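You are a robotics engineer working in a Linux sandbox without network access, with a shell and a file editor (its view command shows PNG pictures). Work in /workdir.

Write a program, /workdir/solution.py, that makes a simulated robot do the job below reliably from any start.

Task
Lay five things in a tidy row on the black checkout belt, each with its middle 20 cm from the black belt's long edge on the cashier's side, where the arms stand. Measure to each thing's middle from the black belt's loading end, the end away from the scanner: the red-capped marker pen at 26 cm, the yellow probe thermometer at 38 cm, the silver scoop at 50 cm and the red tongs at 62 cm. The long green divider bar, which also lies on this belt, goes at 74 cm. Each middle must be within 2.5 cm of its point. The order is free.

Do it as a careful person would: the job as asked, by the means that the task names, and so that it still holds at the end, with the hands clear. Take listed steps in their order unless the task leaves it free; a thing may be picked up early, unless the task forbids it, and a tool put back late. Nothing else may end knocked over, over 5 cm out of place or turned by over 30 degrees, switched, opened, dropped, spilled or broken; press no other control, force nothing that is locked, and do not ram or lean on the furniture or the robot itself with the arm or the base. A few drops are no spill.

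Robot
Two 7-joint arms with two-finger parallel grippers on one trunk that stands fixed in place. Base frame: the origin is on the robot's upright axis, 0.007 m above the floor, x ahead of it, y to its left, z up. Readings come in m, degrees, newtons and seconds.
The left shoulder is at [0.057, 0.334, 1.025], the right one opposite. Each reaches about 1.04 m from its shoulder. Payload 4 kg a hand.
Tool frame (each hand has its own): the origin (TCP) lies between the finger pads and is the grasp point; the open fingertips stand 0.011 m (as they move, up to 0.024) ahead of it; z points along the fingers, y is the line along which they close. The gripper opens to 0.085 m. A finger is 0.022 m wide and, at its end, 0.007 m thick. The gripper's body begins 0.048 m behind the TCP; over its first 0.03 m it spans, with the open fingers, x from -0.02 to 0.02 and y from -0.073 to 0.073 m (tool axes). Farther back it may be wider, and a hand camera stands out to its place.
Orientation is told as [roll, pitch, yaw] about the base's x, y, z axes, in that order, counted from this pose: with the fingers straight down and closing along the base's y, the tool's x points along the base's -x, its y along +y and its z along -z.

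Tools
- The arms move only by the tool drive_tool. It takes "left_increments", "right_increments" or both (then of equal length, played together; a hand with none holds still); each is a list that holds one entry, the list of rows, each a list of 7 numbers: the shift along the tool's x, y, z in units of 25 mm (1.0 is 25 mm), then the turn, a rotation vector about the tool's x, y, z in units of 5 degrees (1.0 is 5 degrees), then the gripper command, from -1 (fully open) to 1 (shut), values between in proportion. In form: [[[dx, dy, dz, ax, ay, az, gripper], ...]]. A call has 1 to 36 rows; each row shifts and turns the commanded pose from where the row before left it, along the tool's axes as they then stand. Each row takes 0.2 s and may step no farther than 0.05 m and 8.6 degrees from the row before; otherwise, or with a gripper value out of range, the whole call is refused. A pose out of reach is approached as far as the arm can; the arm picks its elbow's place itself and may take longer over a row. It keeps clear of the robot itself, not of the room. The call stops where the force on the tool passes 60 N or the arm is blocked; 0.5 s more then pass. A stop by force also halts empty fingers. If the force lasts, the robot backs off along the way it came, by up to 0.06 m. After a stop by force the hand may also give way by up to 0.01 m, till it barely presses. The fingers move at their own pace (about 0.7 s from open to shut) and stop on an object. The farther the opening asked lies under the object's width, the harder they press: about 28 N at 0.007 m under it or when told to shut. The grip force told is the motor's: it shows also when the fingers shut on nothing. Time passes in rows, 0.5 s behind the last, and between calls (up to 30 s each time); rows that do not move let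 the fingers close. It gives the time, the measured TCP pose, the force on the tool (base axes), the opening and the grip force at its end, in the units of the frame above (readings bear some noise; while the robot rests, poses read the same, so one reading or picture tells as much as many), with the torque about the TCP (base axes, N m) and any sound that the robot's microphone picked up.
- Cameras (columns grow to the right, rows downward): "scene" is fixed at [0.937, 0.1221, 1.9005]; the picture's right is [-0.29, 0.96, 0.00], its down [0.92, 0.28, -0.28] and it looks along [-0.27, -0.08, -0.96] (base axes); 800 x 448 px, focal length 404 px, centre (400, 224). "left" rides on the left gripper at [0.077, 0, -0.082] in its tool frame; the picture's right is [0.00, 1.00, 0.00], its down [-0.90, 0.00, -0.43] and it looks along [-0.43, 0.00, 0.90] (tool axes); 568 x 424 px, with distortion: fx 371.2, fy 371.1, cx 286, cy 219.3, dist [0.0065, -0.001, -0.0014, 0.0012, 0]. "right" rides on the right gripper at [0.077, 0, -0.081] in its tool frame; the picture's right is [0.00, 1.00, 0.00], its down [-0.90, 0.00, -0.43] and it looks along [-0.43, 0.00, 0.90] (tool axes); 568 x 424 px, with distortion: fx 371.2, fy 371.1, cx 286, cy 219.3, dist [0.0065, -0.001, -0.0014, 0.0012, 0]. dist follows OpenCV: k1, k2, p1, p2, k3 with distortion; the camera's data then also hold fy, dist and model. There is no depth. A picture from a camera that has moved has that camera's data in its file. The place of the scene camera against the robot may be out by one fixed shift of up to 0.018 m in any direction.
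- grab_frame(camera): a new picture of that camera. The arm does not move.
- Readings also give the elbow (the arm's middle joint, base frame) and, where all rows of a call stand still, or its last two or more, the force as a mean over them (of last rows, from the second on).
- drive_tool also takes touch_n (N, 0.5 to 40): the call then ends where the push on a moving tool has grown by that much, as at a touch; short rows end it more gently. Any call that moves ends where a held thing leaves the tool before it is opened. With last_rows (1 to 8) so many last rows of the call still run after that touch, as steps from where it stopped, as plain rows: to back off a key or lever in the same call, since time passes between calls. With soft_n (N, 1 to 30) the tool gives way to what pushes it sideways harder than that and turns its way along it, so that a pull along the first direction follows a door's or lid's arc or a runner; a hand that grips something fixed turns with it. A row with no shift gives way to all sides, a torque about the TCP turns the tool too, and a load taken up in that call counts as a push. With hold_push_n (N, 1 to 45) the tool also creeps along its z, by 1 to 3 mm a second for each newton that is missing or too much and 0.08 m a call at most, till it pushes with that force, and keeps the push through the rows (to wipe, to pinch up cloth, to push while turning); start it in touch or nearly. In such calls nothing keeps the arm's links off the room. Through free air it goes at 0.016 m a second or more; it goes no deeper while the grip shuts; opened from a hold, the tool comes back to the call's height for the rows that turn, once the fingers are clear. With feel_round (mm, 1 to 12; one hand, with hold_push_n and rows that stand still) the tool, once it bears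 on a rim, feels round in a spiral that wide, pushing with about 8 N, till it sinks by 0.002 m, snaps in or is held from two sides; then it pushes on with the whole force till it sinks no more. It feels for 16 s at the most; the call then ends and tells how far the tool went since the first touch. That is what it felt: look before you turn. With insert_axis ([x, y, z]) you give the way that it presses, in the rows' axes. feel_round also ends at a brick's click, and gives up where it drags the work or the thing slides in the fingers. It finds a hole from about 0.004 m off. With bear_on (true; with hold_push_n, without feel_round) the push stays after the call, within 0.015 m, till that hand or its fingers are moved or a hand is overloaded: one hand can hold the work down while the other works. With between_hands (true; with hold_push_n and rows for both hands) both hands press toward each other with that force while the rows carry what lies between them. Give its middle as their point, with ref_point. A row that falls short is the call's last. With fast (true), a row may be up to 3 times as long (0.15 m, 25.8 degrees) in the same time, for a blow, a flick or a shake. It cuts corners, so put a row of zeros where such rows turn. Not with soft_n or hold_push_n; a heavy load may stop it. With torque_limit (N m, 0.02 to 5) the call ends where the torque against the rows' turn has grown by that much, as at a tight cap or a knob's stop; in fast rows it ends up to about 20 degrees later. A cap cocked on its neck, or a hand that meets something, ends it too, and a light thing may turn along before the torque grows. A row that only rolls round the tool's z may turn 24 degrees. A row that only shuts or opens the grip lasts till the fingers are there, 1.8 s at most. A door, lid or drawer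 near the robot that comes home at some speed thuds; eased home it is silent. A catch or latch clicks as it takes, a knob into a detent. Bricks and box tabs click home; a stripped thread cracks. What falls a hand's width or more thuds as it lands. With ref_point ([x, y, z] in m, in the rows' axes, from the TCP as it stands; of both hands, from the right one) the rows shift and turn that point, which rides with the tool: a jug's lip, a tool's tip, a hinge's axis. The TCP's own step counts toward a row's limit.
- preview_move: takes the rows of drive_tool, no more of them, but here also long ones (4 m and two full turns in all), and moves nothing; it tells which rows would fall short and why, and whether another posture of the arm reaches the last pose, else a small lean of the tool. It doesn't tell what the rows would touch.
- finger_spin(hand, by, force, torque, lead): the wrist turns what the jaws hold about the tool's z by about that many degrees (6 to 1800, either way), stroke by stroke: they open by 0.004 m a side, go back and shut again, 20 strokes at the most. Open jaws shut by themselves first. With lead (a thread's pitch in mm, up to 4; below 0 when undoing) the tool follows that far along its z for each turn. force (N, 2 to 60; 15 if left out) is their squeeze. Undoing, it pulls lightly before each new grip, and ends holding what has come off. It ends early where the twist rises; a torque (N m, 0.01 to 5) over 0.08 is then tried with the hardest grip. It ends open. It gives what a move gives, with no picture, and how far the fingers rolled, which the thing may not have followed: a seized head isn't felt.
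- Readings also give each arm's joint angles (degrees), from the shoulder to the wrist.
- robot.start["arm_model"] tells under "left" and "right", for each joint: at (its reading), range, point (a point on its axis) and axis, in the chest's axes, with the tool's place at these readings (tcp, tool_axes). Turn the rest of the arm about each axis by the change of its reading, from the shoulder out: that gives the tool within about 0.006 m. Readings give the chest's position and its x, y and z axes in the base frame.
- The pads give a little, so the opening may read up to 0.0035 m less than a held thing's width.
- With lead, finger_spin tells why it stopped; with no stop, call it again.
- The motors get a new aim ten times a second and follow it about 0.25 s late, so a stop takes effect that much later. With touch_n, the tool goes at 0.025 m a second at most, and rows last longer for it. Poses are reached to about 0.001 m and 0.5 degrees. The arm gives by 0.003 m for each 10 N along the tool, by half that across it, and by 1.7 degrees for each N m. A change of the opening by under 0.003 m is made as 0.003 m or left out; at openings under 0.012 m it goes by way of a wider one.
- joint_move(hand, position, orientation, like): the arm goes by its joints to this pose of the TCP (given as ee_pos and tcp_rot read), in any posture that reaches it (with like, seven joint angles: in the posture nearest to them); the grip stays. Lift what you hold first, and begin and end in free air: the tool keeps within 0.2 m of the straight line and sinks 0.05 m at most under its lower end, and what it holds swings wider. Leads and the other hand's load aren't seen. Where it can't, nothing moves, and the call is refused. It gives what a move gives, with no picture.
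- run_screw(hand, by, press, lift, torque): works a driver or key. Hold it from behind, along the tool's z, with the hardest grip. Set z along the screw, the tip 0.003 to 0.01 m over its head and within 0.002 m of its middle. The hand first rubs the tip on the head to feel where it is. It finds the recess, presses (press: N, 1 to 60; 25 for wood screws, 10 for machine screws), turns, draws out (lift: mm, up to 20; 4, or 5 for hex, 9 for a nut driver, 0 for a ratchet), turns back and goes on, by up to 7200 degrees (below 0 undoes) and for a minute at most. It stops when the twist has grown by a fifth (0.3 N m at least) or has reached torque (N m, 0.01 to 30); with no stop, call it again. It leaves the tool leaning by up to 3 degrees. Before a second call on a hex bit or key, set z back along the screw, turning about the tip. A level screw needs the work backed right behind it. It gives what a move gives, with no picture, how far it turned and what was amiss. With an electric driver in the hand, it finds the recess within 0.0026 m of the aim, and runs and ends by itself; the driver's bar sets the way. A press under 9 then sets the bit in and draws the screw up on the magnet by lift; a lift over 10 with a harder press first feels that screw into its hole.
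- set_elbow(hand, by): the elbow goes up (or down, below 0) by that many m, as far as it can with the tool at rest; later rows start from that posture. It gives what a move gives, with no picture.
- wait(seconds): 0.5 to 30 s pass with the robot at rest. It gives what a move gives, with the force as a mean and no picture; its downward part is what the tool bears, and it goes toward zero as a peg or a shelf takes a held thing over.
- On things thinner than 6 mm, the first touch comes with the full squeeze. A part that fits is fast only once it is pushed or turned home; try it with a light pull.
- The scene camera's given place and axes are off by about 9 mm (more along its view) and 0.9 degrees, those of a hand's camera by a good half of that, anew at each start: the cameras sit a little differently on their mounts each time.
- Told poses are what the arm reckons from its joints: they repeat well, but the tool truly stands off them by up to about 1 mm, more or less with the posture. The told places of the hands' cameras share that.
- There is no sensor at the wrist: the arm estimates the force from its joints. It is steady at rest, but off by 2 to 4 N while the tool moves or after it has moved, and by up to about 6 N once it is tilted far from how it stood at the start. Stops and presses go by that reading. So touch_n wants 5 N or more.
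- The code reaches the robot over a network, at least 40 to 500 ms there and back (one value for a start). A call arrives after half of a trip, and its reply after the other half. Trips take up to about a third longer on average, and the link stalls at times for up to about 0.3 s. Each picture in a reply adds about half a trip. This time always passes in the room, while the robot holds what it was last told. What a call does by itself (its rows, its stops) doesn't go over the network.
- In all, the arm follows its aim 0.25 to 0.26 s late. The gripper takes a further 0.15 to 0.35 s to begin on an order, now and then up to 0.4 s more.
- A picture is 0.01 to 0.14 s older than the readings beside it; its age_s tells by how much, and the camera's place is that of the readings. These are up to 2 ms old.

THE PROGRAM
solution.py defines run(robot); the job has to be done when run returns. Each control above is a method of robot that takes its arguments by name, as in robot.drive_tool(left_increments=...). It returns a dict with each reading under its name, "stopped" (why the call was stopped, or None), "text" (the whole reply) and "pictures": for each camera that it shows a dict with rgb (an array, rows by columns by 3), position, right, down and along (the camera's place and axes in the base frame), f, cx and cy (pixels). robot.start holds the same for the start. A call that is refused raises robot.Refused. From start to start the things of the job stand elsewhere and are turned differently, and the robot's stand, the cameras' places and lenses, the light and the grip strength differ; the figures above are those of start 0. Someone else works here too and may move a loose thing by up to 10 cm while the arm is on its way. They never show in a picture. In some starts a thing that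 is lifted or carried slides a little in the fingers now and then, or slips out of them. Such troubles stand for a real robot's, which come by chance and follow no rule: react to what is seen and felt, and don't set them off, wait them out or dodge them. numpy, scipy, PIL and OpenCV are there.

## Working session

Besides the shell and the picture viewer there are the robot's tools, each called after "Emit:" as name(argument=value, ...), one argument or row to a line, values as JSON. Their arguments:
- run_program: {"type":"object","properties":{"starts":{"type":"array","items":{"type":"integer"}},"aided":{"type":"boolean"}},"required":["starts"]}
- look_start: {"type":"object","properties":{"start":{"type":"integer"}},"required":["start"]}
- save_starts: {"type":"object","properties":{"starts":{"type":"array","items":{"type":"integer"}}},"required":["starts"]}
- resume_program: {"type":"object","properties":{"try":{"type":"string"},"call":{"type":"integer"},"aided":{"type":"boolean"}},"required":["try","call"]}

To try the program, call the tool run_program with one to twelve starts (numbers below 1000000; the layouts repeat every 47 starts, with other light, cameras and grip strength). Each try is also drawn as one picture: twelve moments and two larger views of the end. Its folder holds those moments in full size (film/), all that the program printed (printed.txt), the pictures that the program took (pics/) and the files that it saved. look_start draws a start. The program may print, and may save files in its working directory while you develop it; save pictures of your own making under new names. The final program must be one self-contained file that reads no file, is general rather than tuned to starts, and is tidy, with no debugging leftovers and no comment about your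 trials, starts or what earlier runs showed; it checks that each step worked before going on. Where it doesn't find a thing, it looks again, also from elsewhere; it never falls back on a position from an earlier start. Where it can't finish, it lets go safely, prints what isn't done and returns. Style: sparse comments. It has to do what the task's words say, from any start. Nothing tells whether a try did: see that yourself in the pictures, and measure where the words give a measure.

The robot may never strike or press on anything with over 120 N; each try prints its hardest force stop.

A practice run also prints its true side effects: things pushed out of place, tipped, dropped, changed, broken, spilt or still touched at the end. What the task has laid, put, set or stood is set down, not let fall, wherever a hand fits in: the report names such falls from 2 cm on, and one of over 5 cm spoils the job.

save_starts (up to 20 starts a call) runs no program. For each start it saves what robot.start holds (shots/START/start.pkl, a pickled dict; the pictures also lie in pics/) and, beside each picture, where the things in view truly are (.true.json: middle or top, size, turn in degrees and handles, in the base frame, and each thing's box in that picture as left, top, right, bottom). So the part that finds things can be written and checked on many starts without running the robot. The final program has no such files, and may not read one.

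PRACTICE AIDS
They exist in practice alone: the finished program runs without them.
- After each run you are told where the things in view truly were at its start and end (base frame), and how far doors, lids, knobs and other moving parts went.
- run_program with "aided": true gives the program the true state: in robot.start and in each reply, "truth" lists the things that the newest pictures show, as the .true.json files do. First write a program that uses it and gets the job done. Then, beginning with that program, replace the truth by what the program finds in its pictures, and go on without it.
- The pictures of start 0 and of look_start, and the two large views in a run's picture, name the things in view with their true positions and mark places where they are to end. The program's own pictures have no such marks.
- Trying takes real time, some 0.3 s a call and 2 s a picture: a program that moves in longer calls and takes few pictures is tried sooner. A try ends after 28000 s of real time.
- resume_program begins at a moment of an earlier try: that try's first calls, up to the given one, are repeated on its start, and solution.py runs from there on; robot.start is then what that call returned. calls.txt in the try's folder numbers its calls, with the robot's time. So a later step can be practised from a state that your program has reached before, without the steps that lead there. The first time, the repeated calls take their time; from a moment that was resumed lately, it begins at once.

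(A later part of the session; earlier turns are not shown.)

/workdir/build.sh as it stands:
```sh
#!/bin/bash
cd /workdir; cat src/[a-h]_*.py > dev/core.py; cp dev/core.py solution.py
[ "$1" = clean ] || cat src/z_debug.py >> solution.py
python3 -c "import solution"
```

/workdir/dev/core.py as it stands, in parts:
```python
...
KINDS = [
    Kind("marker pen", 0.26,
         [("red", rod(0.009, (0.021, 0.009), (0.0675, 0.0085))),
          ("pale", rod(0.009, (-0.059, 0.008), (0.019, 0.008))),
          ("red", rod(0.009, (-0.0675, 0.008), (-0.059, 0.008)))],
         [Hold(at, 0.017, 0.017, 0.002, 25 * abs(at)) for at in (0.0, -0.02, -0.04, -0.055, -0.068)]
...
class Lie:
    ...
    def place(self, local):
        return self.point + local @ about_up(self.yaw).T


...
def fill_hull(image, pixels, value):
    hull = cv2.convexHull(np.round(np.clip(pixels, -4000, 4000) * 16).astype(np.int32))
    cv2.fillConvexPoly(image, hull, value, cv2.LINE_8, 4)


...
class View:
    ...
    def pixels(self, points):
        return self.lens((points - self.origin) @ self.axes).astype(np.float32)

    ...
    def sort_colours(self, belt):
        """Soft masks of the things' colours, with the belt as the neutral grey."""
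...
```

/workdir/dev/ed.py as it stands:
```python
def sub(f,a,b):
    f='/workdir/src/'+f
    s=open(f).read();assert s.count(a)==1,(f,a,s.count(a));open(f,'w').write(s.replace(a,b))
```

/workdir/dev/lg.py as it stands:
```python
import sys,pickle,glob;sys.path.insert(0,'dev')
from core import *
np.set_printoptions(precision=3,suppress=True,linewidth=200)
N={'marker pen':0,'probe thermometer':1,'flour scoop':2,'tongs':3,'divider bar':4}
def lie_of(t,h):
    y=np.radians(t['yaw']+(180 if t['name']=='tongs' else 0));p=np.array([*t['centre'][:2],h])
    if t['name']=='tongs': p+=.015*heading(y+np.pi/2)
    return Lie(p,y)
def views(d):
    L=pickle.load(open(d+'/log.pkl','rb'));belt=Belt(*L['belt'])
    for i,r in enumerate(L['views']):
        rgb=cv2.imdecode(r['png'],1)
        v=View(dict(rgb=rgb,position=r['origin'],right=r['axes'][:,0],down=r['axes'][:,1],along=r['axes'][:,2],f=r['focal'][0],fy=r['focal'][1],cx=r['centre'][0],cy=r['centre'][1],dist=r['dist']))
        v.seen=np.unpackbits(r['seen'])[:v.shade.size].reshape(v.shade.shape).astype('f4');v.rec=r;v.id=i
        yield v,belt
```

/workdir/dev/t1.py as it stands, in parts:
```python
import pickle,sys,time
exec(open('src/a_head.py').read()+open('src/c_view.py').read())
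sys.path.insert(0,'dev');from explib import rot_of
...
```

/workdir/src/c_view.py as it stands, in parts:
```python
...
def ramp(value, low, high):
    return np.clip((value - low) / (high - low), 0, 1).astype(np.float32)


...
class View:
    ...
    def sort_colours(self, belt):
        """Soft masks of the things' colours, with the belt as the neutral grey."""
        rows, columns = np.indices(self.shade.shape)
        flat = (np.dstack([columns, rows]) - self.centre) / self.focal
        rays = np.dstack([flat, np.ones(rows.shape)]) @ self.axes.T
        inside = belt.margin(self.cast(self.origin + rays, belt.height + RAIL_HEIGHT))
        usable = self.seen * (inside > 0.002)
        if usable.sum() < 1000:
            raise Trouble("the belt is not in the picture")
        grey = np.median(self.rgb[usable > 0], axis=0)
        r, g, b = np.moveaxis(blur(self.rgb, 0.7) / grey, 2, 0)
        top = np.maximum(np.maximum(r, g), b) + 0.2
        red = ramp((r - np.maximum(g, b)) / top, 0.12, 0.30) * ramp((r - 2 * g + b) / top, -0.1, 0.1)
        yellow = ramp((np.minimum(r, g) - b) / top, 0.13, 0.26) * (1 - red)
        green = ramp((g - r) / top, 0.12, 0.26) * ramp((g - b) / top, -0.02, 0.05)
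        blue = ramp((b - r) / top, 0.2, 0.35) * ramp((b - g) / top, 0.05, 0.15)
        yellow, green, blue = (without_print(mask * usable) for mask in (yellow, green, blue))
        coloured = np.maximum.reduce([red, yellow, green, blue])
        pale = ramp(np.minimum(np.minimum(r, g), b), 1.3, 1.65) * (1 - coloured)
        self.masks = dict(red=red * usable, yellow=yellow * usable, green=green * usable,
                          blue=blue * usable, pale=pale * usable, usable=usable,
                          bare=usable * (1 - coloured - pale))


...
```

```bash
cd /workdir && cat src/g_plan.py src/h_job.py; cat src/z_debug.py
```

```text
# ---------------------------------------------------------------- choosing a grip

SQUEEZE = 0.015
CARRY_HEIGHT = 0.03
HOVER_HEIGHT = 0.052
TRAVEL_HEIGHT = 0.14


@functools.cache
def gripper_shadow(tilt, opening):
    """Bounding planes of all that the hand sweeps on its way straight down, about its TCP."""
    palm = lattice([-0.02, 0.02], [-0.04, 0.04], [-0.048, -0.078])
    wrist = rod(0.0, (-0.078, 0.038), (-0.30, 0.05))[:, ::-1]
    camera = lattice([0.03, 0.1], [-0.025, 0.025], [-0.07, -0.12])
    blocks = [block @ attitude(0, tilt).T for block in (*finger_blocks(opening), palm, wrist, camera)]
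    return [np.unique(ConvexHull(np.vstack([block, block + 0.2 * UP])).equations.round(6), axis=0)
            for block in blocks]


@dataclass(frozen=True)
class Grip:
    arm: Arm
    hold: Hold
    tilt: float
    reverse: bool
    play: float = 0.0
    aside: float = 0.0

    @property
    def opening(self):
        return min(self.hold.width + 2 * self.play, FULL_OPEN)

    def pose(self, lie, lift=0.0):
        axes = attitude(lie.yaw + np.pi * self.reverse, self.tilt)
        tip = tip_ahead(self.hold.squeezed)
        height = self.hold.tip_height + PAD_HALF * np.sin(self.tilt) + 0.008 * np.cos(self.tilt)
        contact = lie.place(np.array([self.hold.at, self.aside, height + lift]))
        return contact - (tip - 0.008) * axes[:, 2], axes

    def hover(self, lie):
        return self.pose(lie, max(HOVER_HEIGHT - self.hold.tip_height, CARRY_HEIGHT))

    def clearance(self, lie, points):
        local = (points - self.pose(lie)[0]) @ about_up(lie.yaw + np.pi * self.reverse)
        local = local[(np.abs(local[:, 1]) < 0.1) & (np.abs(local[:, 0] + 0.08) < 0.2)]
        return min((local @ planes[:, :3].T + planes[:, 3]).max(axis=1).min(initial=1.0)
                   for planes in gripper_shadow(self.tilt, self.opening))


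def reachable_grips(arms, kind, source, target, outward):
    """(cost, grip) for each grip that reaches both places, cheapest first."""
    found = []
    for reverse in (False, True):
        if max(abs(wrap(lie.yaw + np.pi * reverse - outward)) for lie in (source, target)) > 1.9:
            continue
        for arm, hold, degrees in itertools.product(arms, kind.holds, range(0, 70, 5)):
            grip = Grip(arm, hold, np.radians(degrees), reverse)
            strain = arm.strain(*grip.hover(source))
            if strain < np.inf and (strain := strain + arm.strain(*grip.hover(target))) < np.inf:
                found.append((strain + hold.cost + ((degrees - 25) / 22) ** 2, grip))
    return sorted(found, key=lambda entry: entry[0])


def best_grip(grips, kind, source, target, obstacles):
    """The (cost, grip) that also keeps the hand clear of everything at both places."""
    best = (np.inf, None)
    for base, plain in grips:
        if base >= best[0]:
            break
        for play, aside in ((0.010, 0), (0.006, 0), (0.006, 0.002), (0.006, -0.002), (0.0035, 0),
                            (0.0035, 0.001), (0.0035, -0.001)):
            grip = replace(plain, play=play, aside=aside)
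            cost = base + 150 * (0.010 - play) + 300 * abs(aside)
            if cost >= best[0] or grip.clearance(source, source.place(kind.skin)) < 0.0015:
                continue
            room = min(grip.clearance(lie, obstacles) for lie in (source, target))
            cost += 6 * max(0, 1 - room / 0.007) ** 2
            if room > -0.003 and cost < best[0]:
                best = (cost, grip)
    return best


def height_in_way(kind, lies, obstacles, gap):
    """The top of the tallest obstacle within `gap` of the thing in any of these places."""
    outline = np.vstack([lie.place(kind.skin)[:, :2] for lie in lies])
    distance, _ = KDTree(outline).query(obstacles[:, :2], distance_upper_bound=gap)
    return (obstacles[distance < gap, 2] - lies[0].point[2]).max(initial=0.0)


def between(first, last):
    count = int(np.linalg.norm(last.point - first.point) / 0.012 + abs(wrap(last.yaw - first.yaw)) / 0.08)
    return [Lie(first.point + share * (last.point - first.point),
                first.yaw + share * wrap(last.yaw - first.yaw)) for share in np.linspace(0, 1, count + 2)]


# ---------------------------------------------------------------- the job

GOOD_OFFSET, GOOD_TURN = 0.009, np.radians(8)
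ALLOWED_OFFSET = 0.025
TRIES_EACH = 8


class Job:
    def __init__(self, robot):
        self.robot = robot
        self.arms = [Arm(robot, "right"), Arm(robot, "left")]
        self.belt = None
        self.lies = {}
        self.bystanders = np.zeros((0, 3))
        self.tries = dict.fromkeys(KINDS, 0)
        self.failed = []
        self.holding = None

    # ---- getting about

    def park(self, arm):
        if arm.parked:
            return
        arm.rise((self.belt.height if self.belt else COUNTER_HEIGHT) + TRAVEL_HEIGHT)
        point = arm.shoulder + [0.44, 0.1 * np.sign(arm.shoulder[1]), 0.2]
        axes = attitude(0, np.radians(25))
        facing = arm.axes[:, 1] @ axes[:, 1] > -0.3
        arm.parked = (facing and arm.move(point, axes, FULL_OPEN)) or arm.swing(point, axes)

    def travel(self, arm, point, axes, opening=FULL_OPEN):
        """Takes the empty hand to a pose over the belt, above everything that lies on it."""
        for other in self.arms:
            if other is not arm:
                self.park(other)
        safe = self.belt.height + TRAVEL_HEIGHT
        if np.linalg.norm((point - arm.point)[:2]) > 0.1:
            arm.rise(safe)
        if arm.move(point, axes, opening):
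            return
        arm.rise(safe + 0.05)
        above = point + UP * max(0, safe + 0.05 - point[2])
        while arm.stretch(above, axes) > arm.FARTHEST - 0.02:
            above = above + 0.01 * heading(yaw_of(arm.shoulder - above))
        if not (arm.swing(above, axes) and arm.move(point, axes, opening)):
            raise Trouble(f"the {arm.side} hand did not reach its pose")

    def viewpoints(self, target, distance, arms):
        """(arm, point, axes) from which the hand camera looks well down on the target."""
        options = []
        for arm, turn, degrees, scale in itertools.product(arms, range(-60, 61, 15), range(5, 75, 5),
                                                           (1.0, 0.85, 1.2, 1.5)):
            axes = attitude(self.belt.outward + np.radians(turn), np.radians(degrees))
            sight = axes @ arm.mount[1] @ [0, -0.1, 0.995]
            point = target - scale * distance * sight - axes @ arm.mount[0]
            cost = 2 * arm.strain(point, axes) + 22 * (1 + sight[2]) + (turn / 20) ** 2 \
                + 8 * abs(scale - 1) + 0.4 * arm.parked
            if cost < np.inf and point[2] > self.belt.height + TRAVEL_HEIGHT - 0.02:
                options.append((cost, arm, point, axes))
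        return [option[1:] for option in sorted(options, key=lambda option: option[0])]

    def look(self, target, distance, arm=None):
        for viewer, point, axes in self.viewpoints(target, distance, [arm] if arm else self.arms)[:13:6]:
            with contextlib.suppress(Trouble):
                self.travel(viewer, point, axes)
                return viewer.view()
        raise Trouble("no hand camera gets a view of that part of the belt")

    # ---- the belt

    def find_belt(self):
        for arm in self.arms:
            self.park(arm)
        scene = View(self.robot.grab_frame(camera="scene")["pictures"]["scene"])
        self.belt = rough_belt([scene]) or rough_belt([scene] + [arm.view() for arm in self.arms])
        if self.belt is None:
            raise Trouble("the belt was not found")
        views = [self.look(self.belt.point(self.belt.measure(arm.shoulder)[0], 0.03), 0.38, arm)
                 for arm in self.arms[::-1]]
        self.fit_edge(views, 0.08)

        # The cashier's side has the broad ledge, and seen from there the belt runs to the left.
        beside = [speckle(view, self.belt, self.belt.measure(view.origin)[0] + np.array([-0.25, 0.25]),
                          (-0.092, -0.064)) for view in views]
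        from_cashier = np.mean(beside) < 0.015
        for run in (1, -1) if from_cashier else (-1, 1):
            self.belt = replace(self.belt, run=run)
            if corner := self.find_loading_end(min(views, key=lambda view: self.belt.measure(view.origin)[0])):
                break
        else:
            raise Trouble("the belt's loading end was not found")
        if run < 0 and not from_cashier:
            self.belt = replace(self.belt, row=BELT_WIDTH - ROW_FROM_EDGE)

        self.fit_edge(views + [corner], 0.03)
        self.take_in(corner)
        survey = [corner] + self.survey()
        self.feel_height(survey)
        self.fit_edge(views + [corner], 0.03)
        self.fit_end(corner)
        for view in survey:
            self.take_in(view)

    def fit_edge(self, views, reach):
        points = np.vstack([near_edge_points(view, self.belt, reach) for view in views])
        self.belt = with_near_edge(self.belt, points)

    def fit_end(self, view):
        station = end_station(view, self.belt)
        if station is not None:
            self.belt = replace(self.belt, corner=self.belt.point(station, 0.0))
        return station is not None

    def find_loading_end(self, view):
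        """Follows the belt back to its end. Gives a view of the corner if the floor,
        and not the scanner's plate, lies beyond."""
        along = self.belt.measure(view.origin)[0]
        with contextlib.suppress(Trouble):
            for _ in range(6):
                if self.fit_end(view):
                    for across, distance in ((0.08, 0.32), (0.14, 0.40)):
                        corner = self.look(self.belt.point(0.02, across), distance)
                        if self.fit_end(corner):
                            beyond = speckle(corner, self.belt, (-0.2, -0.11), (0.0, 0.3))
                            return corner if beyond > 0.015 else None
                    along = self.belt.measure(view.origin)[0]
                along -= 0.18
                view = self.look(self.belt.point(along, 0.12), 0.42)
        return None

    def feel_height(self, survey):
        """Touches a bare spot of the belt with shut fingers."""
        spots = []
        for view, along, across, degrees in itertools.product(survey, np.arange(0.1, 1.2, 0.04),
                                                              (0.12, 0.18), (10, 25, 40)):
            spot, axes = self.belt.point(along, across), attitude(self.belt.outward, np.radians(degrees))
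            patch = spot + lattice(*[np.linspace(-0.08, 0.08, 33)] * 2, [0])[None] @ self.belt.axes
            doubt = 1 - view.sample(view.masks["bare"], patch).mean()
            spots += [(300 * doubt + arm.strain(spot + 0.05 * UP, axes) + degrees / 30 + 0.5 * arm.parked,
                       arm, spot, axes) for arm in self.arms]
        _, arm, spot, axes = min(spots, key=lambda entry: entry[0])
        self.travel(arm, spot + TRAVEL_HEIGHT * UP, axes, 0.0)
        drop = -tip_ahead(0) * axes[2, 2] + PAD_HALF * axes[2, 0]
        heights = []
        for _ in range(4):
            if arm.move(spot - 0.03 * UP, step=0.004, touch_n=6) or not arm.reading["stopped"]:
                break
            heights.append(arm.point[2] - drop)
            arm.move(arm.aim + 0.01 * UP)
            if len(heights) > 1 and abs(heights[-1] - heights[-2]) < 0.0015:
                self.belt = replace(self.belt, corner=np.array([*self.belt.corner[:2], heights[-1]]))
                self.lies = {kind: Lie(np.array([*lie.point[:2], heights[-1]]), lie.yaw)
                             for kind, lie in self.lies.items()}
                return arm.rise(self.belt.height + TRAVEL_HEIGHT)
        raise Trouble("the belt's surface was not felt")

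    # ---- keeping track of the things

    def take_in(self, view):
        """Updates every thing that this picture shows well, or shows to be gone."""
        view.sort_colours(self.belt)
        seen = set()
        for kind in KINDS:
            known = self.lies.get(kind)
            share = view.sample(view.masks["usable"], known.place(kind.skin)[None]).mean() if known else 0
            found = [refine(view, kind, known)] if share > 0.5 else []
            if found and found[0].score < 0.6:
                del self.lies[kind]
            if not known or (found and found[0].score < 0.9):
                found.append(search(view, kind, self.belt))
            if sure := [each for each in found if each and each.sure]:
                self.lies[kind] = max(sure, key=lambda each: each.score).lie
                seen.add(kind)
        self.note_bystanders(view)
        return seen

    def note_bystanders(self, view):
        """Whatever else stands on the belt, taken to be as tall as a small carton."""
        grid = self.belt.point(*np.meshgrid(np.arange(0, BELT_LENGTH, 0.006),
                                            np.arange(0, BELT_WIDTH, 0.006)), BYSTANDER_HEIGHT / 2)
        found = cv2.morphologyEx(view.sample(view.masks["blue"], grid), cv2.MORPH_OPEN, np.ones((3, 3)))
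        kept = self.bystanders
        if len(kept):
            kept = kept[view.sample(view.masks["usable"], kept[None] - UP * BYSTANDER_HEIGHT / 2)[0] < 0.5]
        self.bystanders = np.vstack([kept, grid[found > 0.5] + UP * BYSTANDER_HEIGHT / 2])

    def survey(self, around=0.0):
        """Looks along the belt, nearest to `around` first, till every thing is found."""
        views = []
        for first, across, distance in ((0.35, 0.27, 0.5), (0.2, 0.16, 0.42), (0.3, 0.36, 0.42)):
            for along in sorted(np.arange(first, 1.45, 0.3), key=lambda along: abs(along - around)):
                if len(self.lies) == len(KINDS):
                    return views
                with contextlib.suppress(Trouble):
                    view = self.look(self.belt.point(along, across), distance)
                    self.take_in(view)
                    views.append(view)
        return views

    def observe(self, kind, arm=None):
        """Takes a fresh look at the whole thing; searches for it if it is not where it was."""
        last = self.lies[kind].point
        for distance in (max(0.27, 1.2 * kind.length), 0.48):
            with contextlib.suppress(Trouble):
                if kind in self.take_in(self.look(last, distance, arm)):
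                    return
            arm = None
        self.lies.pop(kind, None)
        self.survey(self.belt.measure(last)[0])
        if kind not in self.lies:
            raise Trouble(f"no picture shows the {kind.name}")

    # ---- planning

    def goal(self, kind):
        yaw = self.belt.outward + np.pi * (abs(wrap(self.lies[kind].yaw - self.belt.outward)) > np.pi / 2)
        return Lie(self.belt.point(kind.station, self.belt.row) - about_up(yaw) @ kind.middle, yaw)

    def offset(self, kind):
        return np.linalg.norm(self.lies[kind].point - self.goal(kind).point)

    def in_place(self, kind):
        if kind not in self.lies:
            return False
        slack = 1.0 if self.tries[kind] < 4 else 1.5
        turn = abs(wrap(self.lies[kind].yaw - self.goal(kind).yaw))
        return self.offset(kind) < slack * GOOD_OFFSET and turn < slack * GOOD_TURN

    def obstacles(self, kind):
        rails = lattice(np.arange(0, BELT_LENGTH, 0.006), [-0.004, BELT_WIDTH + 0.004], [GUARD_HEIGHT])
        others = [lie.place(other.skin) for other, lie in self.lies.items() if other is not kind]
        return np.vstack([self.belt.point(*rails.T), self.bystanders, *others])

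    def is_free(self, kind, lie):
        return height_in_way(kind, [lie], self.obstacles(kind), 0.012) == 0

    def choose_grip(self, kind, source, target, arm=None):
        def earlier_failures(grip):
            return sum(other is kind and bad.arm is grip.arm and bad.hold.at == grip.hold.at
                       and abs(bad.tilt - grip.tilt) < 0.1 for other, bad in self.failed)

        grips = reachable_grips([arm] if arm else self.arms, kind, source, target, self.belt.outward)
        grips = [(cost + 1.5 * earlier_failures(grip), grip) for cost, grip in grips]
        return best_grip(sorted(grips, key=lambda entry: entry[0]), kind, source, target,
                         self.obstacles(kind))

    def spare_places(self, kind, near):
        goal, nearest = self.goal(kind), max(0.14, kind.length / 2 + 0.04)
        places = [Lie(self.belt.point(along, across), goal.yaw)
                  for along in np.arange(0.12, 1.4, 0.04) for across in (nearest, nearest + 0.06)]
        obstacles = self.obstacles(kind)
        return (lie for lie in sorted(places, key=lambda lie: np.linalg.norm(lie.point - near))
                if height_in_way(kind, [lie], obstacles, 0.03) == 0)

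    def next_stop(self, kind):
        """The goal itself, or a place on the way from which a better grip or the other arm goes on."""
        source, goal = self.lies[kind], self.goal(kind)
        best = (self.choose_grip(kind, source, goal)[0], goal)
        direct = reachable_grips(self.arms, kind, source, goal, self.belt.outward)
        if not direct or direct[0][0] > 5:
            middle = np.mean([arm.shoulder for arm in self.arms], axis=0)
            for near in (middle, (source.point + goal.point) / 2):
                for stop in itertools.islice(self.spare_places(kind, near), 6):
                    cost = 3 + self.choose_grip(kind, source, stop)[0]
                    if cost < best[0] and (cost := cost + self.choose_grip(kind, stop, goal)[0]) < best[0]:
                        best = (cost, stop)
        return best[1] if best[0] < np.inf else None

    def out_of_the_way(self, kind):
        source = self.lies[kind]
        row = np.vstack([self.goal(other).place(other.skin) for other in self.lies if other is not kind])
        places = (lie for lie in self.spare_places(kind, source.point)
                  if height_in_way(kind, [lie], row, 0.03) == 0
                  and np.linalg.norm(lie.point - source.point) > 0.04)
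        return next((lie for lie in itertools.islice(places, 12) if self.choose_grip(kind, source, lie)[1]),
                    None)

    def next_move(self):
        waiting = [kind for kind in KINDS
                   if kind in self.lies and not self.in_place(kind) and self.tries[kind] < TRIES_EACH]
        waiting.sort(key=lambda kind: self.tries[kind] // 4)
        for kind in waiting:
            if self.is_free(kind, self.goal(kind)) and (target := self.next_stop(kind)):
                return kind, target
        for kind in waiting[::-1]:
            body = self.lies[kind].place(kind.skin)
            hinders = any(height_in_way(other, [self.goal(other), self.lies[other]], body, 0.03)
                          for other in waiting if other is not kind)
            if hinders and (target := self.out_of_the_way(kind)):
                return kind, target
        return None

    def route(self, kind, source, target):
        """The lies through which to carry the thing, and how high."""
        inward = self.belt.axes[1] * np.sign(BELT_WIDTH / 2 - self.belt.measure(target.point)[1])
        room = self.belt.margin(target.place(kind.skin)).min()
        last = Lie(target.point + inward * max(0, 0.035 - room), target.yaw)
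        legs = self.belt.axes[:2] * (self.belt.axes[:2] @ (last.point - source.point))[:, None]
        obstacles, options = self.obstacles(kind), []
        for stops in [[last]] + [[Lie(source.point + leg, source.yaw), last] for leg in legs]:
            swept = [lie for pair in itertools.pairwise([source, *stops]) for lie in between(*pair)[1:]]
            options.append((stops, max(CARRY_HEIGHT, height_in_way(kind, swept, obstacles, 0.006) + 0.009)))
        return min(options, key=lambda option: option[1])

    # ---- handling

    def pick(self, kind, target):
        """Grips the thing where it is seen to lie just then, unless that is its place."""
        for _ in range(3):
            before = self.lies[kind]
            _, grip = self.choose_grip(kind, before, target)
            if grip is None or not self.is_free(kind, target):
                break
            self.observe(kind, grip.arm)
            if self.in_place(kind):
                return None
            source = self.lies[kind]
            _, grip = self.choose_grip(kind, source, target, grip.arm)
            if grip is None or np.linalg.norm(source.point - before.point) > 0.03:
                continue
            self.travel(grip.arm, *grip.hover(source), min(grip.opening + 0.02, FULL_OPEN))
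            view = grip.arm.view()
            view.sort_colours(self.belt)
            close = refine(view, kind, source)
            moved = close.lie.point - source.point
            if close.score < 0.7 or np.linalg.norm(moved) > 0.012 \
                    or abs(wrap(close.lie.yaw - source.yaw)) > np.radians(5):
                continue
            # From so near, the thing's ends may be hidden: only the sideways place counts.
            sideways = heading(source.yaw + np.pi / 2)
            self.lies[kind] = Lie(source.point + (moved @ sideways) * sideways, close.lie.yaw)
            self.close_on(kind, grip)
            return grip
        raise Trouble(f"things have moved since the plan for the {kind.name} was made")

    def close_on(self, kind, grip):
        arm, (point, axes) = grip.arm, grip.pose(self.lies[kind])
        hover = grip.hover(self.lies[kind])
        arm.move(*hover, grip.opening)
        if not arm.move(point, axes, step=0.005, touch_n=7) and not arm.is_at(point, axes, 0.003):
            fault = "the fingers were stopped on their way down to"
        else:
            arm.set_fingers(max(0.0, grip.hold.squeezed - SQUEEZE))
            if abs(arm.opening - grip.hold.squeezed) < 0.007:
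                self.holding = (grip, point[2])
                return
            fault = "the fingers did not close on"
            arm.set_fingers(grip.opening)
        self.failed.append((kind, grip))
        arm.rise(hover[0][2])
        raise Trouble(f"{fault} the {kind.name}")

    def carry(self, kind, grip, target):
        arm, source = grip.arm, self.lies[kind]
        stops, lift = self.route(kind, source, target)
        for lie, step in [(source, 0.012)] + [(stop, 0.025) for stop in stops]:
            arm.move(*grip.pose(lie, lift), step=step)
            short = (arm.point - grip.pose(lie)[0]) * [1, 1, 0]
            self.lies[kind] = Lie(lie.point + short, lie.yaw)
            if stopped := arm.reading["stopped"]:
                arm.set_fingers(arm.asked)
            if not arm.holds:
                raise Trouble(f"the {kind.name} slipped from the fingers")
            if stopped or np.linalg.norm(short) > 0.02:
                self.failed.append((kind, grip))
                raise Trouble(f"the {kind.name} did not get to its place")
        if np.linalg.norm(stops[-1].point - target.point) > 0.002:
            if not arm.move(*replace(grip, aside=0).pose(target, lift), step=0.005, touch_n=7):
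                arm.move(arm.aim + stops[-1].point - target.point)
        self.lies[kind] = target

    def set_down(self):
        """Lowers what is held till the belt bears it, lets go and rises clear."""
        (grip, height), self.holding = self.holding, None
        arm = grip.arm
        if arm.holds:
            for force in (6, 9, 12):
                arm.move(np.array([*arm.aim[:2], height - 0.002]), step=0.004, touch_n=force)
                if arm.point[2] < height + 0.004 or not arm.holds:
                    break
            arm.set_fingers(*np.linspace(arm.opening, max(grip.opening, arm.opening + 0.007), 4)[1:])
        arm.rise(height + HOVER_HEIGHT)

    def shift(self, kind, target):
        self.tries[kind] += 1
        if grip := self.pick(kind, target):
            try:
                self.carry(kind, grip, target)
            finally:
                self.set_down()
                self.observe(kind, grip.arm)

    def check_row(self):
        seen = set()
        for kind in (KINDS[3], KINDS[1]):
            with contextlib.suppress(Trouble):
                seen |= self.take_in(self.look(self.belt.point(kind.station + 0.02, self.belt.row), 0.44))
        for kind in KINDS:
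            if kind in self.lies and not (kind in seen and self.in_place(kind)):
                with contextlib.suppress(Trouble):
                    self.observe(kind)

    def lay_row(self):
        checked = False
        for _ in range(2 * TRIES_EACH * len(KINDS)):
            if move := self.next_move():
                checked = False
                try:
                    self.shift(*move)
                except Trouble as trouble:
                    print(f"Trying again: {trouble}.")
            elif checked:
                return
            else:
                self.check_row()
                checked = True
            self.survey()

    def withdraw(self):
        if self.holding:
            self.set_down()
        for arm in self.arms:
            self.park(arm)

    def report(self):
        for kind in KINDS:
            if kind not in self.lies:
                print(f"Not done: {kind.name} not found.")
            else:
                state = "Done" if self.offset(kind) < ALLOWED_OFFSET else "Not done"
                print(f"{state}: {kind.name} {1000 * self.offset(kind):.0f} mm from its point.")


def run(robot):
    job = Job(robot)
    try:
        job.find_belt()
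        job.lay_row()
    except (Trouble, robot.Refused) as trouble:
        print(f"Stopped: {trouble}.")
    finally:
        job.withdraw()
    job.report()


# ======== development only
import pickle, time
_N={'marker pen':0,'probe thermometer':1,'flour scoop':2,'tongs':3,'divider bar':4}
def _lie(t):
    y=np.radians(t['yaw']+(180 if t['name']=='tongs' else 0));p=np.array([*t['centre'][:2],t['foot_top_z'][0]])
    if t['name']=='tongs': p+=.015*heading(y+np.pi/2)
    return Lie(p,y)
_run=run
def run(robot):
    G=globals();log=open('trace.txt','w');V=[];TR={};S={'t':0}
    np.set_printoptions(precision=3,suppress=True,linewidth=200)
    def P(*a): print('%6.1f'%S['t'],*a,file=log,flush=True)
    def note(o):
        for t in o.get('truth') or []:
            old=TR.get(t['name']);TR[t['name']]=t
            if old and 'centre' in t and 'yaw' in t and (np.abs(np.subtract(old['centre'],t['centre'])).max()>.0015 or abs(old['yaw']-t['yaw'])>1 or abs(old['tilt']-t['tilt'])>1): P('      TRUE',t['name'],t['centre'],t['yaw'],t['tilt'])
    class R:
        start=robot.start;Refused=robot.Refused
        def __getattr__(s,n):
            def f(**k):
                try: o=getattr(robot,n)(**k)
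                except robot.Refused as e: P('REFUSED',n,e);raise
                S['t']=o.get('time_s',S['t']);S['n']=S.get('n',0)+1
                h='left' if 'left_increments' in k else 'right' if 'right_increments' in k else k.get('hand')
                if h and h+'_ee_pos' in o: P('   #%d'%S['n'],n[:5],h,o[h+'_ee_pos'],o[h+'_tcp_rot'],'F',o[h+'_contact_force'],'w',o[h+'_gripper_width'],'q',np.round(o[h+'_joint angles']).astype(int),'el',o[h+'_elbow'][2],k.get('touch_n',''),(o['stopped'] or '')[:150],[l for l in o['text'].split('\n') if 'sound' in l or 'short' in l or 'heard' in l] or '')
                note(o);return o
            return f
    note(robot.start)
    def err(kind,lie):
        n=[k for k,i in _N.items() if KINDS[i] is kind][0]
        if n not in TR: return ''
        t=_lie(TR[n]);return 'ERR %.1f %.1f %.1f'%(*((lie.point-t.point)@about_up(t.yaw))[:2]*1000,np.degrees(wrap(lie.yaw-t.yaw,np.pi)))
    def hook(owner,name,after):
        g=getattr(owner,name) if owner else G[name]
        def f(*a,**k):
            t=time.process_time();r=g(*a,**k);after(r,time.process_time()-t,*a,**k);return r
        setattr(owner,name,f) if owner else G.__setitem__(name,f)
    def on_view(v,t,arm):
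        v.id=len(V);V.append(dict(png=cv2.imencode('.png',v.rgb.astype('u1'))[1],origin=v.origin,axes=v.axes,focal=v.focal,centre=v.centre,dist=v.dist,seen=np.packbits(v.seen>0),side=arm.side,truth=dict(TR),tcp=arm.point,R=arm.axes,w=arm.opening))
        P('VIEW',v.id,arm.side)
    hook(Arm,'view',on_view)
    hook(None,'fit_mount',lambda r,t,s,p,a:P('mount',(r[0]-p)*1000,'contrast %.2f'%r[2]))
    hook(None,'speckle',lambda r,t,v,b,al,ac:P('speckle',v.id,ac,'%.4f'%r))
    hook(None,'end_station',lambda r,t,v,b:P('end',v.id,r))
    hook(None,'near_edge_points',lambda r,t,v,b,x:P('edge',v.id,len(r),b.measure(r).mean(0) if len(r) else '','cam',b.measure(v.origin)))
    hook(None,'rough_belt',lambda r,t,v:P('rough',r,'%.1fs'%t))
    hook(None,'refine',lambda r,t,v,k,g:P('refine',v.id,k.name,'%.2f %.2f'%(r.score,r.visible),r.lie.point,'%.1f'%np.degrees(r.lie.yaw),err(k,r.lie) if k in KINDS else ''))
    hook(Job,'next_move',lambda r,t,j:P('NEXT',r and (r[0].name,j.belt.measure(r[1].point)),'%.1fs'%t))
    hook(Job,'route',lambda r,t,j,*a:P('route',len(r[0]),r[1]))
    hook(Job,'choose_grip',lambda r,t,j,k,*a:P('grip',k.name,'%.2f'%r[0],r[1] and (r[1].arm.side,r[1].hold.at,r[1].hold.tip_height,round(np.degrees(r[1].tilt)),r[1].play,r[1].aside),'%.1fs'%t))
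    hook(Job,'__init__',lambda r,t,j,*a:S.__setitem__('job',j))
    hook(Job,'find_belt',lambda r,t,j:P('BELT',j.belt))
    try: _run(R())
    finally:
        b=S['job'].belt
        pickle.dump(dict(views=V,belt=b and (b.corner,b.outward,b.run,b.row),lies={k.name:(l.point,l.yaw) for k,l in S['job'].lies.items()},truth=TR),open('log.pkl','wb'))
```

```bash
cd /workdir && cat dev/vm.py dev/reg.py dev/reg2.py dev/ed.py dev/ev.py; nproc
```

```text
from lg import *
tiles=[]
for a in sys.argv[1:]:
    d,i=a.split(':');v,b=[(v,b) for v,b in views('runs/'+d) if v.id==int(i)][0];im=v.rgb[...,::-1].astype('u1').copy();cv2.putText(im,a,(5,20),0,.6,(0,0,255),2);v.sort_colours(b)
    m=sum(v.masks[c][...,None]*np.array(k) for c,k in dict(red=(0,0,255),yellow=(0,255,255),green=(0,200,0),blue=(255,0,0),pale=(255,255,255),bare=(50,50,50)).items())
    tiles.append(np.hstack([im,np.clip(m,0,255).astype('u1')]))
cv2.imwrite('dev/o.png',np.vstack(tiles))
from lg import *
import time,os
cv2.setNumThreads(1)
part=int(sys.argv[1]);out=[]
ds=[d for d in sorted(glob.glob('runs/*')) if os.path.exists(d+'/log.pkl') and int(d[5:8])>=int(sys.argv[2])]
for n,d in enumerate(ds[part::2]):
    for v,belt in views(d):
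        if v.origin[2]-belt.height<.22 or (v.id>8 and (v.id+n)%3): continue
        v.sort_colours(belt)
        for name,i in N.items():
            if name not in v.rec['truth']: continue
            k=KINDS[i];l=lie_of(v.rec['truth'][name],belt.height)
            share=v.sample(v.masks['usable'],l.place(k.skin)[None]).mean()
            t=time.time();m=search(v,k,belt);t=time.time()-t
            e=(np.linalg.norm(m.lie.point-l.point)*1000,abs(np.degrees(wrap(m.lie.yaw-l.yaw,np.pi if i==4 else 2*np.pi))),m.score,m.weakest,m.visible,m.sure) if m else (999,0,0,0,0,0)
            out.append((d[5:],v.id,i,share,t,*e))
    pickle.dump(out,open(f'/tmp/reg{part}.pkl','wb'))
import pickle,numpy as np
np.set_printoptions(precision=2,suppress=True,linewidth=200)
R=sum((pickle.load(open(f'/tmp/reg{p}.pkl','rb')) for p in (0,1)),[]);print(len(R),len({r[0] for r in R}))
for i in range(5):
    r=[x for x in R if x[2]==i];a=np.array([x[3:] for x in r],float)
    right=(a[:,2]<15)&(a[:,3]<8);full=a[:,0]>.98
    print(i,'n',len(r),'t %.2f'%a[:,1].mean(),'full',full.sum(),'found',(full&right&(a[:,7]>0)).sum(),'min score/weak',a[full&right][:,4:6].min(0),'WRONG SURE',(~right&(a[:,7]>0)).sum())
    for j in np.flatnonzero(full&~(right&(a[:,7]>0)))[:6]: print('    missed',r[j][:2],a[j])
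    w=np.flatnonzero(~right&(a[:,6]>.7));w=w[np.argsort(-a[w,4])][:4]
    for j in w: print('    wrong ',r[j][:2],a[j])
def sub(f,a,b):
    f='/workdir/src/'+f
    s=open(f).read();assert s.count(a)==1,(f,a,s.count(a));open(f,'w').write(s.replace(a,b))
import sys,pickle,glob,re,numpy as np,os
np.set_printoptions(precision=1,suppress=True,linewidth=200)
N=['marker pen','probe thermometer','flour scoop','tongs','divider bar']
for d in sorted(glob.glob('runs/*')):
    if int(d[5:8])<int(sys.argv[1]) or not os.path.exists(d+'/log.pkl'): continue
    L=pickle.load(open(d+'/log.pkl','rb'));T=L['truth'];tr=open(d+'/trace.txt').read()
    s=d[5:]
    if T and L['belt']:
        b=T['lane six belt'];a=b['yaw']+90;da=(np.degrees(L['belt'][1])-a+90)%180-90;a=np.radians(a+np.clip(da,-.5,.5))
        v=np.array([np.cos(a),np.sin(a),0]);u=np.array([-v[1],v[0],0]);o=np.array(b['top'])-.82*u-.255*v
        c=L['belt'][0]-o
        s+=' belt(%.0f %.0f %.1f %.1f°)'%(c@u*1e3,c@v*1e3,c[2]*1e3,da)
        for i,n in enumerate(N):
            p=np.array(T[n]['centre'])-o;s+=' | %3.0f %3.0f %2.0f°'%((p@u-.26-.12*i)*1e3,(p@v-.2)*1e3,(T[n]['yaw']-np.degrees(a)+90)%180-90)+(' TILT%d'%T[n]['tilt'] if T[n]['tilt']>2 else '')
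    print(s,'views',len(L['views']),'moves',tr.count('route'),'jm',tr.count('joint '),'spk',re.findall(r'speckle.* (\S+)\n',tr))
    for l in open(d+'/printed.txt'):
        if not l.startswith('Done'): print('     ',l.rstrip()[:200])
2
```

```bash
cd /workdir && cat > /tmp/g.py <<'E'
import sys;sys.path.insert(0,'dev')
from lg import *
import os
np.set_printoptions(precision=2,suppress=True,linewidth=200)
for d in sorted(glob.glob('runs/*')):
    if not os.path.exists(d+'/log.pkl') or int(d[5:8])<8: continue
    S=[];B=[];G=[]
    for v,belt in views(d):
        if v.id>12: break
        if v.origin[2]-belt.height<.22: continue
        v.sort_colours(belt)
        grey=np.median(v.rgb[v.masks['usable']>0],axis=0);G.append(grey)
        for name,L in (('flour scoop',S),('divider bar',B)):
            if name not in v.rec['truth']: continue
            k=KINDS[N[name]];l=lie_of(v.rec['truth'][name],belt.height)
            m=np.zeros_like(v.shade)
            for _,p in k.parts: fill_hull(m,v.pixels(l.place(p)),1.0)
            m=(cv2.erode(m,np.ones((5,5)))*v.masks['usable'])>0
            L.append(np.column_stack([v.rgb[m],v.masks['green'][m]]))
    S=np.vstack(S);B=np.vstack(B)
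    sg=S[S[:,3]>.5]
    print(d[5:],'grey',np.min(G,0),np.max(G,0),'scoop green %.3f'%(len(sg)/len(S)),np.median(sg[:,:3],0) if len(sg) else '','bar',np.median(B[:,:3],0),'bar g-r p20 %.0f'%np.percentile(B[:,1]-B[:,0],30))
E
python3 /tmp/g.py
```

```text
008_start1 grey [63. 60. 62.] [101.  97. 100.] scoop green 0.000  bar [ 80. 112.  96.] bar g-r p20 12
009_start17 grey [62. 63. 72.] [108.  98. 102.] scoop green 0.000  bar [ 72. 114. 109.] bar g-r p20 21
009_start20 grey [63. 64. 67.] [92. 94. 98.] scoop green 0.000  bar [ 86. 142. 127.] bar g-r p20 37
009_start26 grey [63. 65. 66.] [ 96.  99. 100.] scoop green 0.000  bar [ 82. 116.  96.] bar g-r p20 16
009_start27 grey [70. 68. 70.] [99. 97. 99.] scoop green 0.000  bar [ 88. 135. 119.] bar g-r p20 29
009_start34 grey [63. 62. 62.] [90. 88. 89.] scoop green 0.000  bar [ 89. 136. 117.] bar g-r p20 29
009_start35 grey [65. 58. 61.] [94. 92. 90.] scoop green 0.000  bar [ 99. 155. 122.] bar g-r p20 35
009_start39 grey [71. 68. 74.] [ 97.  92. 101.] scoop green 0.000  bar [ 80. 124. 114.] bar g-r p20 25
009_start41 grey [54. 53. 51.] [80. 70. 77.] scoop green 0.000  bar [ 86. 127. 113.] bar g-r p20 19
009_start43 grey [57. 58. 61.] [84. 86. 88.] scoop green 0.000  bar [ 72. 121. 101.] bar g-r p20 29
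009_start44 grey [56. 55. 58.] [88. 86. 89.] scoop green 0.000  bar [ 98. 148. 122.] bar g-r p20 30
009_start5 grey [52. 53. 56.] [81. 82. 85.] scoop green 0.000  bar [ 94. 144. 119.] bar g-r p20 27
009_start6 grey [62. 61. 67.] [88. 83. 88.] scoop green 0.000  bar [ 84. 141. 131.] bar g-r p20 31
010_start101 grey [64. 58. 63.] [91. 88. 93.] scoop green 0.000  bar [ 88. 122. 112.] bar g-r p20 14
010_start102 grey [55. 51. 57.] [77. 74. 80.] scoop green 0.000  bar [ 95. 141. 125.] bar g-r p20 24
010_start103 grey [58. 59. 60.] [80. 80. 82.] scoop green 0.000  bar [ 67. 107.  90.] bar g-r p20 22
010_start104 grey [83. 80. 85.] [124. 119. 126.] scoop green 0.000  bar [117. 168. 159.] bar g-r p20 30
010_start105 grey [67. 67. 68.] [107. 106. 107.] scoop green 0.000  bar [ 97. 147. 121.] bar g-r p20 30
010_start106 grey [64. 70. 70.] [86. 92. 92.] scoop green 0.000  bar [ 89. 136. 115.] bar g-r p20 34
010_start107 grey [69. 63. 69.] [92. 87. 96.] scoop green 0.000  bar [ 80. 123. 106.] bar g-r p20 11
010_start108 grey [50. 46. 53.] [74. 70. 80.] scoop green 0.000  bar [ 77. 121. 111.] bar g-r p20 17
010_start109 grey [77. 74. 76.] [109. 106. 110.] scoop green 0.000  bar [130. 180. 148.] bar g-r p20 28
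010_start110 grey [74. 64. 65.] [108. 109. 115.] scoop green 0.000  bar [122. 195. 167.] bar g-r p20 32
010_start112 grey [70. 66. 66.] [99. 92. 96.] scoop green 0.000  bar [ 99. 129. 113.] bar g-r p20 11
010_start113 grey [60. 49. 49.] [93. 83. 88.] scoop green 0.022 [255. 245. 235.] bar [ 94. 103.  87.] bar g-r p20 -5
011_start108 grey [50. 46. 53.] [72. 68. 78.] scoop green 0.000  bar [ 75. 117. 108.] bar g-r p20 16
011_start110 grey [72. 62. 64.] [106. 109. 115.] scoop green 0.000  bar [121. 198. 168.] bar g-r p20 30
011_start26 grey [63. 65. 66.] [ 96.  99. 100.] scoop green 0.000  bar [ 79. 113.  94.] bar g-r p20 16
011_start34 grey [63. 62. 62.] [90. 88. 88.] scoop green 0.000  bar [ 88. 137. 116.] bar g-r p20 29
012_start141 grey [61. 58. 63.] [98. 88. 90.] scoop green 0.000  bar [101. 139. 118.] bar g-r p20 17
012_start143 grey [70. 69. 71.] [95. 94. 98.] scoop green 0.000  bar [ 74. 125. 103.] bar g-r p20 26
012_start144 grey [50. 50. 54.] [80. 81. 87.] scoop green 0.000  bar [ 86. 130. 119.] bar g-r p20 22
012_start145 grey [70. 62. 65.] [98. 94. 95.] scoop green 0.000  bar [ 78. 106.  90.] bar g-r p20 4
012_start162 grey [70. 62. 68.] [ 99.  98. 100.] scoop green 0.000  bar [ 98. 140. 122.] bar g-r p20 23
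012_start163 grey [54. 57. 60.] [81. 84. 88.] scoop green 0.000  bar [ 80. 120. 112.] bar g-r p20 23
012_start164 grey [66. 59. 64.] [99. 91. 99.] scoop green 0.000  bar [ 88. 122. 117.] bar g-r p20 20
012_start165 grey [66. 64. 67.] [90. 83. 88.] scoop green 0.000  bar [ 88. 132. 117.] bar g-r p20 30
012_start166 grey [60. 57. 55.] [92. 86. 88.] scoop green 0.000  bar [ 89. 142. 126.] bar g-r p20 27
012_start169 grey [50. 52. 51.] [77. 79. 78.] scoop green 0.000  bar [ 72. 119. 104.] bar g-r p20 23
012_start170 grey [60. 56. 54.] [85. 80. 77.] scoop green 0.000  bar [ 65. 122.  97.] bar g-r p20 43
012_start171 grey [60. 58. 60.] [83. 81. 84.] scoop green 0.000  bar [ 83. 118. 109.] bar g-r p20 19
013_start145 grey [73. 63. 66.] [99. 95. 96.] scoop green 0.000  bar [ 78. 107.  91.] bar g-r p20 5
013_start172 grey [62. 58. 62.] [107. 104. 108.] scoop green 0.000  bar [104. 156. 130.] bar g-r p20 29
013_start173 grey [69. 64. 66.] [105. 104. 108.] scoop green 0.000  bar [ 77. 115.  96.] bar g-r p20 16
013_start174 grey [72. 69. 67.] [109. 106. 102.] scoop green 0.000  bar [134. 178. 142.] bar g-r p20 21
013_start175 grey [70. 61. 61.] [91. 91. 92.] scoop green 0.000  bar [ 96. 132. 109.] bar g-r p20 17
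013_start177 grey [66. 62. 63.] [101.  94.  96.] scoop green 0.000  bar [ 77. 119. 102.] bar g-r p20 21
013_start178 grey [73. 69. 70.] [137. 125. 129.] scoop green 0.000  bar [ 90. 132. 116.] bar g-r p20 21
013_start179 grey [64. 62. 67.] [88. 87. 92.] scoop green 0.000  bar [114. 153. 137.] bar g-r p20 23
013_start181 grey [64. 59. 60.] [104.  96. 100.] scoop green 0.000  bar [125. 174. 155.] bar g-r p20 22
013_start183 grey [62. 64. 67.] [90. 89. 98.] scoop green 0.000  bar [ 84. 139. 117.] bar g-r p20 33
013_start186 grey [58. 61. 60.] [87. 88. 95.] scoop green 0.000  bar [ 91. 146. 126.] bar g-r p20 29
013_start187 grey [68. 66. 67.] [95. 92. 93.] scoop green 0.000  bar [ 78. 130. 108.] bar g-r p20 26
```

```bash
cd /workdir && python3 - <<'E'
import sys;sys.path.insert(0,'dev')
from ed import sub
sub('c_view.py','''        green = ramp((g - r) / top, 0.12, 0.26) * ramp((g - b) / top, -0.02, 0.05)
        blue = ramp((b - r) / top, 0.2, 0.35) * ramp((b - g) / top, 0.05, 0.15)
''','''        unclipped = 1 - ramp(self.rgb[..., 0], 225, 245)
        green = ramp((g - r) / top, 0.12, 0.26) * ramp((g - b) / top, -0.02, 0.05) * unclipped
        blue = ramp((b - r) / top, 0.2, 0.35) * ramp((b - g) / top, 0.05, 0.15) * unclipped
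''')
E
./build.sh && python3 dev/vm.py 010_start113:4 && (OMP_NUM_THREADS=1 python3 dev/reg.py 0 8 & OMP_NUM_THREADS=1 python3 dev/reg.py 1 8; wait) && python3 dev/reg2.py
```

```text
3105 53
0 n 621 t 0.13 full 233 found 233 min score/weak [0.92 0.88] WRONG SURE 0
    wrong  ('012_start163', 13) [  0.     0.13 697.41   4.35   0.72   0.61   0.76   0.  ]
    wrong  ('013_start179', 6) [  0.     0.18 387.4    3.74   0.69   0.53   0.81   0.  ]
    wrong  ('010_start106', 9) [  0.     0.15 469.85  93.91   0.66   0.47   0.98   0.  ]
    wrong  ('012_start145', 0) [  0.     0.18 283.98 177.58   0.66   0.47   0.79   0.  ]
1 n 621 t 0.12 full 183 found 183 min score/weak [0.95 0.92] WRONG SURE 0
    wrong  ('011_start34', 19) [  0.35   0.17  99.25 179.83   0.75   0.     0.72   0.  ]
2 n 621 t 0.11 full 174 found 174 min score/weak [0.94 0.94] WRONG SURE 0
3 n 621 t 0.20 full 126 found 126 min score/weak [0.87 0.73] WRONG SURE 0
    wrong  ('010_start101', 7) [  0.     0.29 391.07 176.89   0.5    0.47   0.79   0.  ]
    wrong  ('010_start107', 5) [  0.     0.29 381.32 174.39   0.46   0.42   0.82   0.  ]
    wrong  ('011_start108', 4) [  0.     0.3  357.6  175.55   0.45   0.41   0.83   0.  ]
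    wrong  ('010_start108', 4) [  0.     0.29 356.3  174.53   0.44   0.4    0.84   0.  ]
4 n 621 t 0.07 full 80 found 80 min score/weak [0.91 0.91] WRONG SURE 0
```

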